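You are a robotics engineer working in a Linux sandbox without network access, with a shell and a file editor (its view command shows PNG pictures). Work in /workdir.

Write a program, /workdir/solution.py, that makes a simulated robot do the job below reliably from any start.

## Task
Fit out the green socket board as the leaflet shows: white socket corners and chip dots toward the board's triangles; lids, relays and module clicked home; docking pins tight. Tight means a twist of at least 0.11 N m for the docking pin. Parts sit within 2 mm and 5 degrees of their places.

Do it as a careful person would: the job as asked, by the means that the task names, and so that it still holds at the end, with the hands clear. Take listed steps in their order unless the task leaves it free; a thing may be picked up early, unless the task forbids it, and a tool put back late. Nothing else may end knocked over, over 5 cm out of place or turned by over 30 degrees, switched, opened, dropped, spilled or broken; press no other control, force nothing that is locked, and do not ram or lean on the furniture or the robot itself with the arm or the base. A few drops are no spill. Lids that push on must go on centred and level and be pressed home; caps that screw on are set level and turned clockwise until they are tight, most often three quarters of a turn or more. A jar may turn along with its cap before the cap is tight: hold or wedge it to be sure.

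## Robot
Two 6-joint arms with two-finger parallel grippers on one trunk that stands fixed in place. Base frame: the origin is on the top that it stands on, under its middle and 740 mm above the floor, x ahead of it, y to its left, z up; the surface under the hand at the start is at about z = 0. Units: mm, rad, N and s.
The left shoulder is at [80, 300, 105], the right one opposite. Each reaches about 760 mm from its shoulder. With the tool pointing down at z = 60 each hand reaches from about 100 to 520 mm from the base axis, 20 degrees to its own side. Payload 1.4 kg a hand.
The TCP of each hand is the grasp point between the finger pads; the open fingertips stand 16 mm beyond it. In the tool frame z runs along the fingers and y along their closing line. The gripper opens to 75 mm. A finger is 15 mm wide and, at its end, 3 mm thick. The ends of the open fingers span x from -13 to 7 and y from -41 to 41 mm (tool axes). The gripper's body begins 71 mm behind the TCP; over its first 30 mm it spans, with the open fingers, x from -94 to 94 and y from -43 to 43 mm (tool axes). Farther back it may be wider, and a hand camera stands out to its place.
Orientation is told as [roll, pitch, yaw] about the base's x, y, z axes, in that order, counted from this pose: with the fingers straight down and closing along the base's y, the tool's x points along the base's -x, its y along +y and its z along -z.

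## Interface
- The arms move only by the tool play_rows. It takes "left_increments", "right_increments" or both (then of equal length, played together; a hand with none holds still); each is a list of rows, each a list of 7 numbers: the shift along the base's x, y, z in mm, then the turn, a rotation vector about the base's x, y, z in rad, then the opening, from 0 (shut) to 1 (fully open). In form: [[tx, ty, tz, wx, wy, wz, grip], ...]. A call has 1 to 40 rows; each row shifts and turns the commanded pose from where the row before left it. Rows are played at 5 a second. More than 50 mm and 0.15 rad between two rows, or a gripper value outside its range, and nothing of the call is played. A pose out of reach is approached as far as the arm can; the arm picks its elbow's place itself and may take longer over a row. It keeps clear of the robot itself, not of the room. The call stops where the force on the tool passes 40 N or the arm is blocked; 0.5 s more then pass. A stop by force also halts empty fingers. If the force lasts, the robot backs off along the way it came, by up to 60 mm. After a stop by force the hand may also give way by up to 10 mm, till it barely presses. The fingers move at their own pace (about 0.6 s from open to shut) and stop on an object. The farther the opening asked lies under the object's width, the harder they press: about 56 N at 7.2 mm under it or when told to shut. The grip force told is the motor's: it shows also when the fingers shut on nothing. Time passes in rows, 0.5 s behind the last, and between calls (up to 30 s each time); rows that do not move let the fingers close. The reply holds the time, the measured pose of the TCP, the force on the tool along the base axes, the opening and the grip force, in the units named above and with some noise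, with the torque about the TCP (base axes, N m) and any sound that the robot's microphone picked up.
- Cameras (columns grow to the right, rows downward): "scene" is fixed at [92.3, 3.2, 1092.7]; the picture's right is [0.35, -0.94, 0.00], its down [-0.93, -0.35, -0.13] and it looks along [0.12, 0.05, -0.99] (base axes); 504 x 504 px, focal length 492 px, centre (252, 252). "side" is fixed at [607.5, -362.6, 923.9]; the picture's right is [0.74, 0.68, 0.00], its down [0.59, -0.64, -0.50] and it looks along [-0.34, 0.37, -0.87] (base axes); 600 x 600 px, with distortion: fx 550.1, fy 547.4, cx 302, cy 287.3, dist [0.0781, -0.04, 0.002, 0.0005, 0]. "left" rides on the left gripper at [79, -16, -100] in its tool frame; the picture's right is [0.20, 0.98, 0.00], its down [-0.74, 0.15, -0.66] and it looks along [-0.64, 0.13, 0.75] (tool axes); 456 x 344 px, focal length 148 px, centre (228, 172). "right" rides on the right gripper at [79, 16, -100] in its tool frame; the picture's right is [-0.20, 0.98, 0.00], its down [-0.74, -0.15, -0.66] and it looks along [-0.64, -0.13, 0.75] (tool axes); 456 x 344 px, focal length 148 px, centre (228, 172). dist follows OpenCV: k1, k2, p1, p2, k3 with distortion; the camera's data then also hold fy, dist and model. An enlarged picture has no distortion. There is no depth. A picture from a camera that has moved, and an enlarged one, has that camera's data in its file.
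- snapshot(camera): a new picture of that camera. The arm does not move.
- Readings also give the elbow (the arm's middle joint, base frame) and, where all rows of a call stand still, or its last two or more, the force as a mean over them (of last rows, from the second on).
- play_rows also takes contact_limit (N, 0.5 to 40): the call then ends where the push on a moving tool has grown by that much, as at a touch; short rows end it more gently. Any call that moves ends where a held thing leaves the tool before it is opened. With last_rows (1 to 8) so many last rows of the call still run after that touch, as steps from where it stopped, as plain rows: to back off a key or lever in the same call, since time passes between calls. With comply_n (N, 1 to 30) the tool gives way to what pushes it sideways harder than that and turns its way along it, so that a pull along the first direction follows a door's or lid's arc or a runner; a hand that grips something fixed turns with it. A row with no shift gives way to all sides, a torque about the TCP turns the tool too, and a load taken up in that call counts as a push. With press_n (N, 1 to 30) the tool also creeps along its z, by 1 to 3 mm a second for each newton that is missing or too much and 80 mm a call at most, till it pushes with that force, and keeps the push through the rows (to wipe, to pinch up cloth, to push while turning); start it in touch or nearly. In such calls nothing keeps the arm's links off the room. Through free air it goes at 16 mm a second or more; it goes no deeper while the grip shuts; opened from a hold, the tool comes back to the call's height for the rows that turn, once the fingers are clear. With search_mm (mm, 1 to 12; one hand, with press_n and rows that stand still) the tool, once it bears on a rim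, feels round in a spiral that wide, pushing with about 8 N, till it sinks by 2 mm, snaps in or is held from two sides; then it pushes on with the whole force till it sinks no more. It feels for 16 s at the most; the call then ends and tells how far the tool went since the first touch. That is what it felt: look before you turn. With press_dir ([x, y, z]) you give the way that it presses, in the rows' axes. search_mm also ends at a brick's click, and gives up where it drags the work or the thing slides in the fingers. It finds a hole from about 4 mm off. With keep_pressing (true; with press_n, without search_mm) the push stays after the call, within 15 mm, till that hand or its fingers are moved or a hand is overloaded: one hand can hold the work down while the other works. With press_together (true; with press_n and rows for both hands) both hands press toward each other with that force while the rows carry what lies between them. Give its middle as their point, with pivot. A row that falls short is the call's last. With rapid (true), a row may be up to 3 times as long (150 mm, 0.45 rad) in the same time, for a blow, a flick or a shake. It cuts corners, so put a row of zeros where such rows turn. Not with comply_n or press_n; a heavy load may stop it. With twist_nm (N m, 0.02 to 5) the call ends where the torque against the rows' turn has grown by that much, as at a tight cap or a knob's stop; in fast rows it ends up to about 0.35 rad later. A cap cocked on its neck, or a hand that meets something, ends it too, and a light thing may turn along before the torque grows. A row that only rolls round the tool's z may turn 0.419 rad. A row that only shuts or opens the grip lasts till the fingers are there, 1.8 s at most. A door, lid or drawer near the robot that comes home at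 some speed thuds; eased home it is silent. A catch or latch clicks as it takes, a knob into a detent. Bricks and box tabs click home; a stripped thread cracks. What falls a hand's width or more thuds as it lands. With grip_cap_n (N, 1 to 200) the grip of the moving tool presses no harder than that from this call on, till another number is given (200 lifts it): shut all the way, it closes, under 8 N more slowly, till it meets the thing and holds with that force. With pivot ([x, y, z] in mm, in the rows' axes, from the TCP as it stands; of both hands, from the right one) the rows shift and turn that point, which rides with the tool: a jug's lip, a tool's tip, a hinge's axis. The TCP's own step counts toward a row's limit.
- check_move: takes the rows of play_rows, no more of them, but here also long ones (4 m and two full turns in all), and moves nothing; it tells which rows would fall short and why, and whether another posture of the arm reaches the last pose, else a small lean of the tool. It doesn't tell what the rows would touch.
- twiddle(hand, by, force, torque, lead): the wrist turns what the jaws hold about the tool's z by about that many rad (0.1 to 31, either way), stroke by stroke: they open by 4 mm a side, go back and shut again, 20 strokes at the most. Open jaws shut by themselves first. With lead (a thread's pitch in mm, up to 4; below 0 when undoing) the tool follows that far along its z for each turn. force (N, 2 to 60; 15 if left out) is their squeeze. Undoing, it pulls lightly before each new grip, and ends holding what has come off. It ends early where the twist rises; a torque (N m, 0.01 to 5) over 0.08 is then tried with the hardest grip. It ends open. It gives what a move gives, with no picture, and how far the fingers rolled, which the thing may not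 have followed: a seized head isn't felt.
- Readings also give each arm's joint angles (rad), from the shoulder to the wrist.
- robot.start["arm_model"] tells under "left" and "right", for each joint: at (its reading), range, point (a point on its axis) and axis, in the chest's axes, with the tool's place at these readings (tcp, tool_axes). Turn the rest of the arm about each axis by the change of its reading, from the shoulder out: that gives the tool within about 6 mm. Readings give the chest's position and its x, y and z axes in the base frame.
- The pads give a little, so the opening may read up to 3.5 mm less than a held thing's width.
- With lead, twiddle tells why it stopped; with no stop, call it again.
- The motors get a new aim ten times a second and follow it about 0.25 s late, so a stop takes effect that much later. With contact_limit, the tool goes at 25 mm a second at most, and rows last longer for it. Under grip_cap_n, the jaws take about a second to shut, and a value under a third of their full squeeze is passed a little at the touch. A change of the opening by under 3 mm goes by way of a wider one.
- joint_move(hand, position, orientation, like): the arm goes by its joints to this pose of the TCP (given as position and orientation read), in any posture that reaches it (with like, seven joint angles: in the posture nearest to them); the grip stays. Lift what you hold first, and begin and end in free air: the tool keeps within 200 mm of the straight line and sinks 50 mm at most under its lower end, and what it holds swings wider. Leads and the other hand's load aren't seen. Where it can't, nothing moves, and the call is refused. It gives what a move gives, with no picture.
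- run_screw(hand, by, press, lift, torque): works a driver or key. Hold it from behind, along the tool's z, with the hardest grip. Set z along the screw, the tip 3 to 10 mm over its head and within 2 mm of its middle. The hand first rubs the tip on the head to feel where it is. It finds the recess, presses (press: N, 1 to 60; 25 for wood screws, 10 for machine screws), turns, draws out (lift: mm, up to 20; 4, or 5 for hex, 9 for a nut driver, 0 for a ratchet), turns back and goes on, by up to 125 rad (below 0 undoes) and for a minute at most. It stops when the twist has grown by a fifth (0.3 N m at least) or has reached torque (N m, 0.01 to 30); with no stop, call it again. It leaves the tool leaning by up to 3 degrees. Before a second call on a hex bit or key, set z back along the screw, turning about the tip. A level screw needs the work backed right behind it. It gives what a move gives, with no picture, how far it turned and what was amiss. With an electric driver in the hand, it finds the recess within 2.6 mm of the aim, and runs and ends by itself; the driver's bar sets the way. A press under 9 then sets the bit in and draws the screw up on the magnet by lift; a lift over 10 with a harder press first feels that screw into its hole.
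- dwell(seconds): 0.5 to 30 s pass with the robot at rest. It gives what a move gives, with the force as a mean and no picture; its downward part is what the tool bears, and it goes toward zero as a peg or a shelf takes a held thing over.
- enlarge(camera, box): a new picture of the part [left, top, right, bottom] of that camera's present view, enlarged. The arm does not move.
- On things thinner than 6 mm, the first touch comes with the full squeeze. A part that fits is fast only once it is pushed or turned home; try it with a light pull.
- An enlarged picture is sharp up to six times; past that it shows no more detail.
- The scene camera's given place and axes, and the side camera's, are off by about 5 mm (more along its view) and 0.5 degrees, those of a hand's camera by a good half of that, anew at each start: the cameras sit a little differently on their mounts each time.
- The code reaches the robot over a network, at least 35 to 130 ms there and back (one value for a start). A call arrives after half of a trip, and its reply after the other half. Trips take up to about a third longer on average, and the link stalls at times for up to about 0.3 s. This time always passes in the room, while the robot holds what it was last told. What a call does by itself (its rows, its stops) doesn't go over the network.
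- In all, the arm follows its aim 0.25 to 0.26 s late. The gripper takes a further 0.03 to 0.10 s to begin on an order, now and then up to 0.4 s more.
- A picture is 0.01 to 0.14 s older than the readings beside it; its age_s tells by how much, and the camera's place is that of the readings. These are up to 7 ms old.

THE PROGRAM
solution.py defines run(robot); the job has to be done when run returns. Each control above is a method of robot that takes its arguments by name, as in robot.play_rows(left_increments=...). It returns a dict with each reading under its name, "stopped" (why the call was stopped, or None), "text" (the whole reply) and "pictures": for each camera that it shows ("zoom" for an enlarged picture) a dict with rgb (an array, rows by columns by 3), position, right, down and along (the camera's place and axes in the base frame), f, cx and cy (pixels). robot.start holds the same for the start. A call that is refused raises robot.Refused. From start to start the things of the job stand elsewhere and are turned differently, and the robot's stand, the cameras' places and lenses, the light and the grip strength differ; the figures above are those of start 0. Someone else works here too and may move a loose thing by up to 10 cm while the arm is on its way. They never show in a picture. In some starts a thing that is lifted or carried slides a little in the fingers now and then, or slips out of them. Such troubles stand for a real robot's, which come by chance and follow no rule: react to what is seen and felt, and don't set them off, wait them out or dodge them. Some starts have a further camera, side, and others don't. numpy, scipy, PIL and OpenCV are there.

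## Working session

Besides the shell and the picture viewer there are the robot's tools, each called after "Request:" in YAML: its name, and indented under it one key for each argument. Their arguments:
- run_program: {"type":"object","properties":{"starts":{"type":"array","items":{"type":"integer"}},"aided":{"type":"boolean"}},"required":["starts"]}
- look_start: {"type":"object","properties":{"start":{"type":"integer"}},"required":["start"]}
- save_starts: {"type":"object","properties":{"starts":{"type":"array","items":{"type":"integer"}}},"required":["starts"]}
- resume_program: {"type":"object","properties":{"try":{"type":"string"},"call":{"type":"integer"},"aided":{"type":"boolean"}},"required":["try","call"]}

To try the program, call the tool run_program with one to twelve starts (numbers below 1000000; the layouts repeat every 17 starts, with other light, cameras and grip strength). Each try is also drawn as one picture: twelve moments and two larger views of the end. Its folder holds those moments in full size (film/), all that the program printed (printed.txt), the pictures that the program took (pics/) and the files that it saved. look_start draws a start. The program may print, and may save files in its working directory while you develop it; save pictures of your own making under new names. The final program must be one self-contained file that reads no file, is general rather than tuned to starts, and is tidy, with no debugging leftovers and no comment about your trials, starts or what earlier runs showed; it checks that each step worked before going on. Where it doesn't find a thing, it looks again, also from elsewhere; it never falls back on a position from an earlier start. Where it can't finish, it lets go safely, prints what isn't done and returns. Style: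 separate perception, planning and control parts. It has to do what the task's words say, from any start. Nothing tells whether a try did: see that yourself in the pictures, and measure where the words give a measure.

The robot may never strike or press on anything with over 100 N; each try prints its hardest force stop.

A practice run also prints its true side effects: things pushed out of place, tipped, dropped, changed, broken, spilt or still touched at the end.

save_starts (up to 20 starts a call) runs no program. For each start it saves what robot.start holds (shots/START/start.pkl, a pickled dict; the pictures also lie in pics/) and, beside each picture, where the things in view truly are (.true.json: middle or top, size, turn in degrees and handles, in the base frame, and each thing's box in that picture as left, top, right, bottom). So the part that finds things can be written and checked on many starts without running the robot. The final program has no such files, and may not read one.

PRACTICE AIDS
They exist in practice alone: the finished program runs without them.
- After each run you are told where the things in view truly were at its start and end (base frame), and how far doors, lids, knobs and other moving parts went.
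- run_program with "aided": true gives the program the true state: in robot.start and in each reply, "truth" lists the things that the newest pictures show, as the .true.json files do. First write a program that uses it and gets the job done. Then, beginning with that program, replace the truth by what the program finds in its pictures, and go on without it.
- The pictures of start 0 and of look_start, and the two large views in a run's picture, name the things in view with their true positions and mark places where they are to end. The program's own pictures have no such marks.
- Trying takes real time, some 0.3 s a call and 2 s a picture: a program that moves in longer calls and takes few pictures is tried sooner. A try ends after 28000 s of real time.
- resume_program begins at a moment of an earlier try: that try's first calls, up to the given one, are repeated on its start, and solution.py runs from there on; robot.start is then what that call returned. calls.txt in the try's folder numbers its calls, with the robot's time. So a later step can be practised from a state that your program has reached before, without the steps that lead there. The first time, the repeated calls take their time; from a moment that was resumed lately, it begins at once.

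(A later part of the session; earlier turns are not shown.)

View /tmp/s.png

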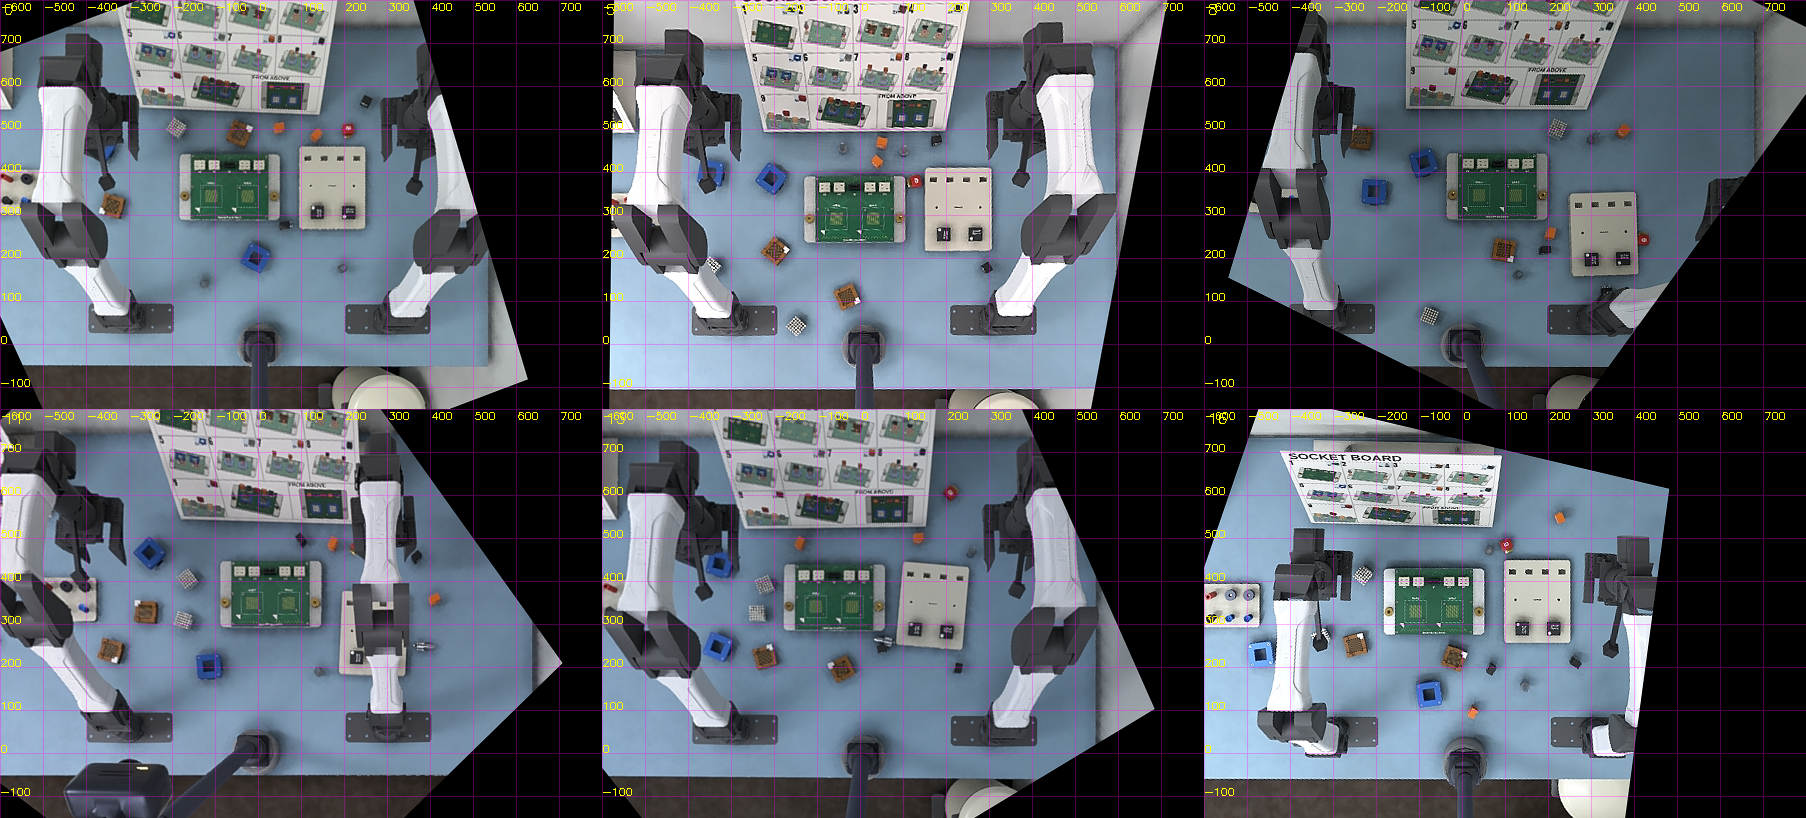

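```bash
cd /workdir && ls -la . src exp runs && cat build.py py && cat src/00_head.py src/10_geometry.py src/20_camera.py
```

```text
.:
total 100
drwxr-xr-x  8 agent agent  4096 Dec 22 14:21 .
drwxr-xr-x 22 root  root   4096 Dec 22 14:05 ..
-rw-r--r--  1 agent agent   257 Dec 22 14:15 build.py
drwxr-xr-x  2 agent agent  4096 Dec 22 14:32 exp
-rw-r--r--  1 agent agent 23920 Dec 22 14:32 lib.py
drwxr-xr-x  2 agent agent  4096 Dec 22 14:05 pics
-rwxr-xr-x  1 agent agent   129 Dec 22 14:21 py
drwxr-xr-x  6 agent agent  4096 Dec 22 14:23 runs
drwxr-xr-x 19 agent agent  4096 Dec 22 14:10 shots
-rw-r--r--  1 agent agent 23920 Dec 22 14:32 solution.py
drwxr-xr-x  2 agent agent  4096 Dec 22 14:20 src
drwxr-xr-x  3 agent agent  4096 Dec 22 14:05 start0
-rw-r--r--  1 agent agent  4910 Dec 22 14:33 tools.py

exp:
total 40
drwxr-xr-x 2 agent agent 4096 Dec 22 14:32 .
drwxr-xr-x 8 agent agent 4096 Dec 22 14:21 ..
-rw-r--r-- 1 agent agent 3228 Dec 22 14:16 base0.py
-rw-r--r-- 1 agent agent 1374 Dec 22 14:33 cal.py
-rw-r--r-- 1 agent agent 1056 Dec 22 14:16 e1.py
-rw-r--r-- 1 agent agent 1977 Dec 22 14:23 e2.py
-rw-r--r-- 1 agent agent 2678 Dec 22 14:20 m_board.py
-rw-r--r-- 1 agent agent 1080 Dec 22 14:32 m_fing.py
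-rw-r--r-- 1 agent agent 4131 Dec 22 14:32 m_parts.py

runs:
total 24
drwxr-xr-x 6 agent agent 4096 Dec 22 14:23 .
drwxr-xr-x 8 agent agent 4096 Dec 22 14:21 ..
drwxr-xr-x 4 agent agent 4096 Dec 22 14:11 002_start0
drwxr-xr-x 4 agent agent 4096 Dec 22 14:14 003_start0
drwxr-xr-x 4 agent agent 4096 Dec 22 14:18 004_start0
drwxr-xr-x 4 agent agent 4096 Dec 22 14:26 005_start0

src:
total 40
drwxr-xr-x 2 agent agent 4096 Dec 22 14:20 .
drwxr-xr-x 8 agent agent 4096 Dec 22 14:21 ..
-rw-r--r-- 1 agent agent  247 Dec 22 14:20 00_head.py
-rw-r--r-- 1 agent agent 5697 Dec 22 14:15 10_geometry.py
-rw-r--r-- 1 agent agent 3631 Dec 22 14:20 20_camera.py
-rw-r--r-- 1 agent agent 7481 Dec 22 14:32 25_shapes.py
-rw-r--r-- 1 agent agent 6864 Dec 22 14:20 30_fit.py
import sys,glob
parts=[open(f).read() for f in sorted(glob.glob('/workdir/src/*.py'))]
open('/workdir/lib.py','w').write(''.join(parts))
extra=''.join('\n\n'+open(f).read() for f in sys.argv[1:])
open('/workdir/solution.py','w').write(''.join(parts)+extra)
#!/bin/bash
cd /workdir; OMP_NUM_THREADS=1 OPENBLAS_NUM_THREADS=1 PYTHONPATH=/workdir:/workdir/exp:$PYTHONPATH exec python3 "$@"
import itertools
import math
from dataclasses import dataclass, field
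from functools import cached_property

import cv2
import numpy as np
from scipy import ndimage
from scipy.spatial import ConvexHull
from scipy.spatial.transform import Rotation


# ======================================================================
# Geometry: poses are 4 x 4 matrices, lengths are mm, angles are rad
# ======================================================================

EX, EY, EZ = np.eye(3)
DEG = math.pi / 180
TOOL_DOWN = np.diag([-1.0, 1.0, -1.0])


def rotation(vector):
    return cv2.Rodrigues(np.asarray(vector, float))[0]


def rotation_vector(matrix):
    return Rotation.from_matrix(matrix[:3, :3]).as_rotvec()


def pose(position=(0, 0, 0), axes=None):
    result = np.eye(4)
    result[:3, 3] = position
    if axes is not None:
        result[:3, :3] = axes
    return result


def turn(axis, angle):
    return pose(axes=rotation(np.asarray(axis, float) * angle))


def flat_pose(x, y, z, yaw):
    return pose((x, y, z), rotation(EZ * yaw))


def inverse(frame):
    return pose(-frame[:3, :3].T @ frame[:3, 3], frame[:3, :3].T)


def transform(frame, points):
    return np.asarray(points, float) @ frame[:3, :3].T + frame[:3, 3]


def shifted(frame, offset):
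    return pose(frame[:3, 3] + offset, frame[:3, :3])


def yaw_of(frame):
    return math.atan2(frame[1, 0] - frame[0, 1], frame[0, 0] + frame[1, 1])


def unit(vector):
    vector = np.asarray(vector, float)
    return vector / np.maximum(np.linalg.norm(vector, axis=-1, keepdims=True), 1e-12)


def wrap(angle, period=2 * math.pi):
    return (angle + period / 2) % period - period / 2


def difference(start, goal):
    """The shift and the rotation vector, in the common frame, from one pose to another."""
    return goal[:3, 3] - start[:3, 3], rotation_vector(goal[:3, :3] @ start[:3, :3].T)


def gap(start, goal):
    shift, spin = difference(start, goal)
    return np.linalg.norm(shift), np.linalg.norm(spin)


def between(start, goal, share):
    shift, spin = difference(start, goal)
    return pose(start[:3, 3] + share * shift, rotation(share * spin) @ start[:3, :3])


def twist_pose(twist):
    return pose(twist[:3], rotation(twist[3:]))


def pose_twist(frame):
    return np.concatenate([frame[:3, 3], rotation_vector(frame)])


class Kinematics:
    """One arm: a turning base, three parallel joints, a sideways joint and a roll."""

    MOVING = [0, 1, 3, 4, 5, 6]

    def __init__(self, model, chest):
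        self.at = np.array(model["at"])[self.MOVING]
        self.limits = np.array(model["range"])[self.MOVING]
        self.points = transform(chest, np.array(model["point"])[self.MOVING])
        self.axes = unit(np.array(model["axis"])[self.MOVING] @ chest[:3, :3].T)
        self.tool = chest @ pose(model["tcp"], Rotation.from_matrix(np.array(model["tool_axes"]).T).as_matrix())
        base, shoulder, elbow, wrist, _, roll = self.points
        self.base = base[:2]
        self.forward = unit(np.cross(self.axes[1], EZ))
        self.centre = roll + self.axes[5] * ((self.points[4] - roll) @ self.axes[5])
        self.centre_in_tool = transform(inverse(self.tool), self.centre)
        self.shoulder, self.upper, self.fore, self.hand = (
            complex(v @ self.forward, v[2]) for v in
            (shoulder - np.append(self.base, 0), elbow - shoulder, wrist - elbow, self.centre - wrist))

    def chain(self, joints):
        """The tool's pose, and a point on each joint's axis with that axis, at these joint angles."""
        frame, points, axes = np.eye(4), [], []
        for point, axis, angle in zip(self.points, self.axes, joints - self.at):
            points.append(transform(frame, point))
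            axes.append(frame[:3, :3] @ axis)
            spin = rotation(axis * angle)
            frame = frame @ pose(point - spin @ point, spin)
        return frame @ self.tool, np.array(points), np.array(axes)

    def solve(self, tool):
        """The joint angles for a tool pose, with the elbow up; None where the arm is too short."""
        centre = transform(tool, self.centre_in_tool)
        offset = centre[:2] - self.base
        heading = wrap(math.atan2(offset[1], offset[0]) - math.atan2(self.forward[1], self.forward[0]))
        change = rotation(-EZ * heading) @ tool[:3, :3] @ self.tool[:3, :3].T
        frame = np.column_stack([self.forward, self.axes[1], EZ])
        roll_axis = frame.T @ change @ self.axes[5]
        rest = frame.T @ self.axes[5]
        sign = math.copysign(1, rest[2])
        pitch = math.atan2(sign * roll_axis[0], sign * roll_axis[2]) - math.atan2(sign * rest[0], sign * rest[2])
        side = (math.asin(rest[1]) - math.asin(np.clip(roll_axis[1], -1, 1))) * sign * (self.axes[4] @ self.forward)
        left = rotation(-self.axes[4] * side) @ rotation(-self.axes[1] * pitch) @ change
        across = unit(np.cross(self.axes[5], self.forward))
        roll = math.atan2(np.cross(across, left @ across) @ self.axes[5], across @ left @ across)
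        wrist = complex(np.hypot(*offset), centre[2]) - self.hand * np.exp(-1j * pitch) - self.shoulder
        cosine = (abs(wrist) ** 2 + abs(self.upper) ** 2 - abs(self.fore) ** 2) / (2 * abs(wrist) * abs(self.upper))
        if abs(cosine) >= 1:
            return None
        upper = wrist / abs(wrist) * abs(self.upper) * np.exp(1j * math.acos(cosine))
        lift, bend = -np.angle(upper / self.upper), -np.angle((wrist - upper) / self.fore)
        return self.at + np.array([heading * self.axes[0][2], lift, bend - lift, pitch - bend, side, roll])

    def margin(self, tool):
        """How far (rad) the joint nearest to its end stays from it; below zero out of reach."""
        joints = self.solve(tool)
        if joints is None:
            return -1.0
        room = np.minimum(joints - self.limits[:, 0], self.limits[:, 1] - joints)
        room[2] = min(room[2], (joints[2] - 0.45) / 2)
        return room.min()


# ======================================================================
# Perception: pictures
# ======================================================================

class View:
    """A picture with the camera's model. `frame` is the camera's pose as the robot reads it."""

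    def __init__(self, picture):
        self.rgb = np.ascontiguousarray(picture["rgb"], np.uint8)
        self.height, self.width = self.rgb.shape[:2]
        axes = np.column_stack([picture["right"], picture["down"], picture["along"]])
        self.frame = pose(picture["position"], Rotation.from_matrix(axes).as_matrix())
        self.focal = np.array([picture["f"], picture.get("fy", picture["f"])], float)
        self.centre = np.array([picture["cx"], picture["cy"]], float) - 0.5
        self.distortion = np.array(picture["dist"], float) if picture.get("dist") is not None else None

    def project(self, points):
        """Pixels of points that are given in the camera's frame."""
        points = np.asarray(points, float)
        flat = points[..., :2] / np.maximum(points[..., 2:], 1e-3)
        if self.distortion is not None:
            k1, k2, p1, p2, k3 = self.distortion
            x, y = flat[..., 0], flat[..., 1]
            r2 = np.minimum(x * x + y * y, 1.5)
            gain = 1 + r2 * (k1 + r2 * (k2 + r2 * k3))
            flat = np.stack([x * gain + 2 * p1 * x * y + p2 * (r2 + 2 * x * x),
                             y * gain + 2 * p2 * x * y + p1 * (r2 + 2 * y * y)], -1)
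        return flat * self.focal + self.centre

    def rays(self, pixels):
        """Directions, in the camera's frame, of the pixels of an undistorted picture."""
        flat = (np.asarray(pixels, float) - self.centre) / self.focal
        return np.concatenate([flat, np.ones_like(flat[..., :1])], -1)

    def contains(self, pixels, border=0):
        return ((pixels[..., 0] >= border) & (pixels[..., 0] <= self.width - 1 - border)
                & (pixels[..., 1] >= border) & (pixels[..., 1] <= self.height - 1 - border))

    @cached_property
    def smooth(self):
        """The colours, lightly blurred, on a scale that gives dark things more contrast."""
        return cv2.GaussianBlur(np.sqrt(self.rgb.astype(np.float32) + 12) * 20, (0, 0), 0.6)

    @cached_property
    def faint(self):
        """The slope at which an edge starts to stand out of the picture's grain."""
        slope = np.linalg.norm(self.smooth[:, 2:] - self.smooth[:, :-2], axis=2) / 2
        return 1.5 + 1.5 * float(np.percentile(slope, 35))

    @cached_property
    def _fields(self):
        small = cv2.resize(self.smooth, None, fx=0.5, fy=0.5, interpolation=cv2.INTER_AREA)
        across, down = (cv2.Sobel(small, cv2.CV_32F, *order) / 8 for order in ((1, 0), (0, 1)))
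        whole = (across * across + down * down).sum(2)
        signed, either = [None] * 16, []
        for sector in range(8):
            slope = across * math.cos(sector * math.pi / 8) + down * math.sin(sector * math.pi / 8)
            power = (slope * slope).sum(2)
            strength = (power / (whole + 1e-3)) ** 4 * power / (power + 4 * self.faint ** 2)
            rising = slope.sum(2) > 0
            signed[sector], signed[sector + 8] = strength * rising, strength * ~rising
            either.append(strength)
        return np.array([cv2.GaussianBlur(layer, (0, 0), 0.8) for layer in signed + either])

    def edge_fields(self, border):
        """Half-size maps of edge strength by direction: 16 that rise in brightness, then 8 of either sign."""
        return np.pad(self._fields, ((0, 0), (border, border + 1), (border, border + 1)), constant_values=0.05)
```

```bash
cd /workdir && cat src/25_shapes.py src/30_fit.py
```

```text
# ======================================================================
# Perception: shapes made of convex solids, and the edges that they show
# ======================================================================

def rectangle(width, depth, x=0.0, y=0.0, radius=0.0):
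    """Corners of a rectangle, anticlockwise; `radius` rounds them."""
    angles = np.linspace(0, math.pi / 2, 5) if radius else [0]
    return np.array([(x + sx * (width / 2 - radius) + radius * math.cos(a + k * math.pi / 2),
                      y + sy * (depth / 2 - radius) + radius * math.sin(a + k * math.pi / 2))
                     for k, (sx, sy) in enumerate([(1, 1), (-1, 1), (-1, -1), (1, -1)]) for a in angles])


def circle(diameter, x=0.0, y=0.0, count=24):
    angles = np.arange(count) * 2 * math.pi / count
    radius = diameter / (1 + math.cos(math.pi / count))
    return np.column_stack([x + radius * np.cos(angles), y + radius * np.sin(angles)])


def at_height(outline, z):
    return np.column_stack([outline, np.full(len(outline), float(z))])


class Solid:
    """A convex body, skinned over rings of equally many corners."""

    def __init__(self, paint, *rings):
        self.paint = paint
        rings = np.array(rings, float)
        levels, count = rings.shape[:2]
        self.corners = rings.reshape(-1, 3)
        index = np.arange(levels * count).reshape(levels, count)
        self.faces = [list(index[0]), list(index[-1])] + [
            [index[a, k], index[a, (k + 1) % count], index[a + 1, (k + 1) % count], index[a + 1, k]]
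            for a in range(levels - 1) for k in range(count)]
        middle, planes, sides = self.corners.mean(0), [], {}
        for number, face in enumerate(self.faces):
            points = self.corners[face]
            normal = unit(np.cross(points, np.roll(points, -1, 0)).sum(0))
            normal *= np.sign(normal @ (points.mean(0) - middle))
            planes.append(np.append(normal, -(self.corners @ normal).max()))
            for pair in zip(face, face[1:] + face[:1]):
                sides.setdefault(tuple(sorted(pair)), []).append(number)
        self.planes = np.array(planes)
        self.sides = np.array([[*pair, *faces] for pair, faces in sides.items()])

    def depth(self, points):
        """How far the points lie inside; below zero outside."""
        return -(points @ self.planes[:, :3].T + self.planes[:, 3]).max(-1)

    def blocks(self, eye, points, grow):
        """Which points the solid, grown by `grow`, hides from the eye."""
        start = self.planes[:, :3] @ eye + self.planes[:, 3] - grow
        slope = (points - eye) @ self.planes[:, :3].T
        with np.errstate(divide="ignore", invalid="ignore"):
            crossing = -start / slope
        enter = np.where(slope < 0, crossing, 0).max(1)
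        leave = np.where(slope > 0, crossing, 1).min(1)
        return enter < np.minimum(leave, 1)


def prism(paint, outline, bottom, top):
    return Solid(paint, at_height(outline, bottom), at_height(outline, top))


def block(paint, width, depth, bottom, top, x=0.0, y=0.0, radius=0.0, bevel=0.0):
    outline = rectangle(width, depth, x, y, radius)
    if not bevel:
        return prism(paint, outline, bottom, top)
    inner = rectangle(width - 2 * bevel, depth - 2 * bevel, x, y, radius and max(radius - bevel, 0.1))
    return Solid(paint, at_height(inner, bottom), at_height(outline, bottom + bevel),
                 at_height(outline, top - bevel), at_height(inner, top))


def lathe(paint, profile, x=0.0, y=0.0):
    return Solid(paint, *[at_height(circle(diameter, x, y), z) for diameter, z in profile])


@dataclass
class Mark:
    """An outline printed on or cut into a face; `tone` is 1 where it is lighter inside, -1 where darker."""
    corners: np.ndarray
    tone: int
    normal: tuple = (0, 0, 1)


def mark(outline, z, tone):
    return Mark(at_height(outline, z), tone)


class Shape:
    """Solids and marks, with sample points along all edges that can show in a picture."""

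    def __init__(self, solids, marks=(), spacing=1.0):
        self.solids = list(solids)
        self.corners = np.concatenate([solid.corners for solid in self.solids])
        lines = [(solid.corners[i], solid.corners[j], solid.planes[a, :3], solid.planes[b, :3], np.zeros(3), number,
                  a < 2 or solid.planes[a, :3] @ solid.planes[b, :3] < math.cos(50 * DEG))
                 for number, solid in enumerate(self.solids) for i, j, a, b in solid.sides]
        for item in marks:
            normal, middle = np.array(item.normal, float), item.corners.mean(0)
            for start, end in zip(item.corners, np.roll(item.corners, -1, 0)):
                inward = unit(np.cross(normal, end - start))
                light = inward * np.sign(inward @ (middle - start)) * item.tone
                lines.append((start, end, normal, normal, light, -1, True))
        self.lines = [np.array(column) for column in zip(*lines)]
        start, end, first, second, light, owner, sharp = self.lines
        length = np.linalg.norm(end - start, axis=1)
        count = np.maximum(1, np.round(length / spacing)).astype(int)
        line = np.repeat(np.arange(len(count)), count)
        share = np.concatenate([(np.arange(n) + 0.5) / n for n in count])
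        points = start[line] + share[:, None] * (end - start)[line]
        keep = self._exposed(points, first[line], second[line], owner[line]) & (length[line] > 1e-6)
        self.line, self.share, self.points = line[keep], share[keep], points[keep]
        self.first, self.second, self.light, self.owner, self.sharp = (
            column[self.line] for column in (first, second, light, owner, sharp))
        self.tangents = unit(end - start)[self.line]
        self.lengths = (length / count)[self.line]

    def _exposed(self, points, first, second, owner):
        """Leave out edges that are buried, or where two solids of one paint join flush."""
        paints = np.array([solid.paint for solid in self.solids])
        beyond = [points + 0.05 * unit(first - second * (first * second).sum(1, keepdims=True)) - 0.02 * second,
                  points + 0.05 * unit(second - first * (first * second).sum(1, keepdims=True)) - 0.02 * first]
        outside = points + 0.04 * unit(first + second)
        buried, flush = np.zeros(len(points), bool), np.zeros(len(points), bool)
        covered = np.zeros((2, len(points)), bool)
        for number, solid in enumerate(self.solids):
            near = np.flatnonzero((solid.depth(points) > -0.1) & (owner != number) & (owner >= 0))
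            inside = np.array([solid.depth(p[near]) > 0 for p in beyond])
            covered[:, near] |= inside
            buried[near] |= solid.depth(outside[near]) > 0
            flush[near] |= inside.any(0) & (paints[owner[near]] == solid.paint)
        return ~(covered.all(0) | (flush & ~buried))

    def hides(self, eye, points, grow=-0.03):
        hidden = np.zeros(len(points), bool)
        for solid in self.solids:
            hidden |= solid.blocks(eye, points, grow)
        return hidden

    def visible(self, eye):
        """Indices of the edge samples that show from an eye, given in the shape's frame."""
        sight = unit(eye - self.points)
        first, second = (sight * self.first).sum(1), (sight * self.second).sum(1)
        outline = first * second < 0
        index = np.flatnonzero(outline | (self.sharp & (first > 0.05) & (second > 0.05)))
        return index[~self.hides(eye, self.points[index])]


# ======================================================================
# Perception: fitting a shape's edges to pictures
# ======================================================================

def spread(shift, spin, axes=np.eye(3)):
    """Covariance of a small motion, from its deviations along and about the given axes."""
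    result = np.zeros((6, 6))
    result[:3, :3] = axes @ np.diag(np.broadcast_to(shift, 3) ** 2.0) @ axes.T
    result[3:, 3:] = axes @ np.diag(np.broadcast_to(spin, 3) ** 2.0) @ axes.T
    return result


def nudged(frame, twist):
    """The pose shifted, and turned about its own origin, along the axes that it is given in."""
    return pose(frame[:3, 3] + twist[:3], rotation(twist[3:]) @ frame[:3, :3])


@dataclass
class Fit:
    pose: np.ndarray
    covariance: np.ndarray
    support: float      # share of the expected edge length that the pictures confirm
    length: float       # expected edge length, in pixels


class Outline:
    """The edges that a shape at some pose should show in one view."""

    def __init__(self, view, camera, shape, place, screens):
        self.view, self.camera = view, camera
        index = shape.visible(transform(inverse(place), camera[:3, 3]))
        points = transform(place, shape.points[index])
        local = transform(inverse(camera), points)
        keep = view.contains(view.project(local), 3) & (local[:, 2] > 10)
        for other, frame, grow in screens:
            back = inverse(frame)
            keep[keep] = ~other.hides(transform(back, camera[:3, 3]), transform(back, points[keep]), grow)
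        self.index = index = index[keep]
        self.points, self.tangents, self.light = shape.points[index], shape.tangents[index], shape.light[index]
        self.lengths = shape.lengths[index]
        self.update(place)

    def update(self, place):
        local = inverse(self.camera) @ place
        points = transform(local, self.points)
        self.pixels = self.view.project(points)
        along = (self.view.project(points + 0.1 * self.tangents @ local[:3, :3].T) - self.pixels) * 10
        self.weights = np.minimum(np.linalg.norm(along, axis=1) * self.lengths, 8.0)
        self.normals = unit(along)[:, ::-1] * [1, -1]
        light = self.view.project(points + 0.1 * self.light @ local[:3, :3].T) - self.pixels
        self.tone = np.sign((light * self.normals).sum(1)) * self.light.any(1)
        scaled = self.normals * self.view.focal / points[:, 2:]
        push = np.column_stack([scaled, -(scaled * points[:, :2]).sum(1) / points[:, 2]]) @ self.camera[:3, :3].T
        self.jacobian = np.column_stack([push, np.cross(self.points @ place[:3, :3].T, push)])

    def profiles(self, reach):
        """Edge strength, from 0 to 1, at whole pixels across each sample; it counts at its peaks alone."""
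        steps = np.arange(-reach - 2, reach + 3)
        line = self.pixels[:, None] + steps[None, :, None] * self.normals[:, None]
        along = self.normals[:, None, ::-1] * [1, -1]
        colour = sum(cv2.remap(self.view.smooth, (line + k * along).astype(np.float32), None, cv2.INTER_LINEAR,
                               borderMode=cv2.BORDER_REPLICATE) for k in (-1.2, 0, 1.2)) / 3
        slope = (colour[:, 2:] - colour[:, :-2]) / 2
        size = np.sqrt((slope * slope).sum(2))
        size = np.where(slope.sum(2) * self.tone[:, None] < 0, 0, size)
        before, here, after = size[:, :-2], size[:, 1:-1], size[:, 2:]
        peak = (here > before) & (here >= after)
        where = steps[2:-2] + np.where(peak, 0.5 * (before - after) / np.minimum(before - 2 * here + after, -1e-6), 0)
        strength = here * here / (here * here + self.view.faint ** 2)
        return np.where(peak, strength * (0.6 + 0.4 * here / (here + 4 * self.view.faint)), 0), where


def fit_shape(shape, guess, covariance, sights, screens=(), start=None, widths=(4, 2.5, 1.5, 1.0)):
    """Refine a pose from edges. `sights` pairs views with their cameras' poses; `screens` may hide edges."""
    place = guess if start is None else start
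    prior = np.linalg.inv(covariance)
    information, support, length = prior, 0.0, 0.0
    for width in widths:
        outlines = [Outline(view, camera, shape, place, screens) for view, camera in sights]
        outlines = [outline for outline in outlines if len(outline.index) > 8]
        if not outlines:
            return Fit(guess, covariance, 0.0, 0.0)
        strength, where = (np.concatenate(a) for a in zip(*[o.profiles(int(3 * width)) for o in outlines]))
        jacobian = np.concatenate([outline.jacobian for outline in outlines])
        weights = np.concatenate([outline.weights for outline in outlines])
        length = weights.sum()
        trust = weights / (0.3 * width * width * max(15.0, math.sqrt(length)))
        offset, step = np.concatenate(difference(guess, place)), np.zeros(6)
        for _ in range(6):
            miss = where - (jacobian @ step)[:, None]
            match = strength * np.exp(-0.5 * (miss / width) ** 2)
            best = match.argmax(1)[:, None]
            match, miss = (np.take_along_axis(a, best, 1)[:, 0] for a in (match, miss))
            weighted = jacobian * (trust * match)[:, None]
            information = prior + weighted.T @ jacobian
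            step += np.linalg.solve(information, weighted.T @ miss - prior @ (offset + step))
        place, support = nudged(place, step), (match @ weights) / length
    return Fit(place, np.linalg.inv(information), support, length)


def slide_shape(shape, place, view, camera, reach, screens=(), count=1):
    """Poses, best first, to which the shape can be slid across the picture by up to `reach` mm to meet edges."""
    outline = Outline(view, camera, shape, place, screens)
    if len(outline.index) < 9:
        return []
    middle = transform(inverse(camera), transform(place, outline.points.mean(0)))
    pixel = middle[2] / view.focal[0]
    radius = int(min(reach / pixel, 160) / 2) + 1
    fields = view.edge_fields(radius)
    angle = np.arctan2(outline.normals[:, 1], outline.normals[:, 0]) + (outline.tone < 0) * math.pi
    sector = np.round(angle / (math.pi / 8)).astype(int)
    layer = np.where(outline.tone == 0, 16 + sector % 8, sector % 16)
    column, row = np.round((outline.pixels - 0.5) / 2).astype(int).T
    total = np.zeros((2 * radius + 1,) * 2, np.float32)
    stride = max(1, len(layer) // 500)
    for k, v, u, weight in zip(layer[::stride], row[::stride], column[::stride], outline.weights[::stride]):
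        total += weight * fields[k, v:v + 2 * radius + 1, u:u + 2 * radius + 1]
    total /= outline.weights[::stride].sum()
    peaks = np.argwhere(total == ndimage.maximum_filter(total, 5))
    peaks = peaks[np.argsort(-total[tuple(peaks.T)])[:count]]
    return [(float(total[v, u]), shifted(place, camera[:3, :2] @ [u - radius, v - radius] * 2 * pixel)) for v, u in peaks]
```

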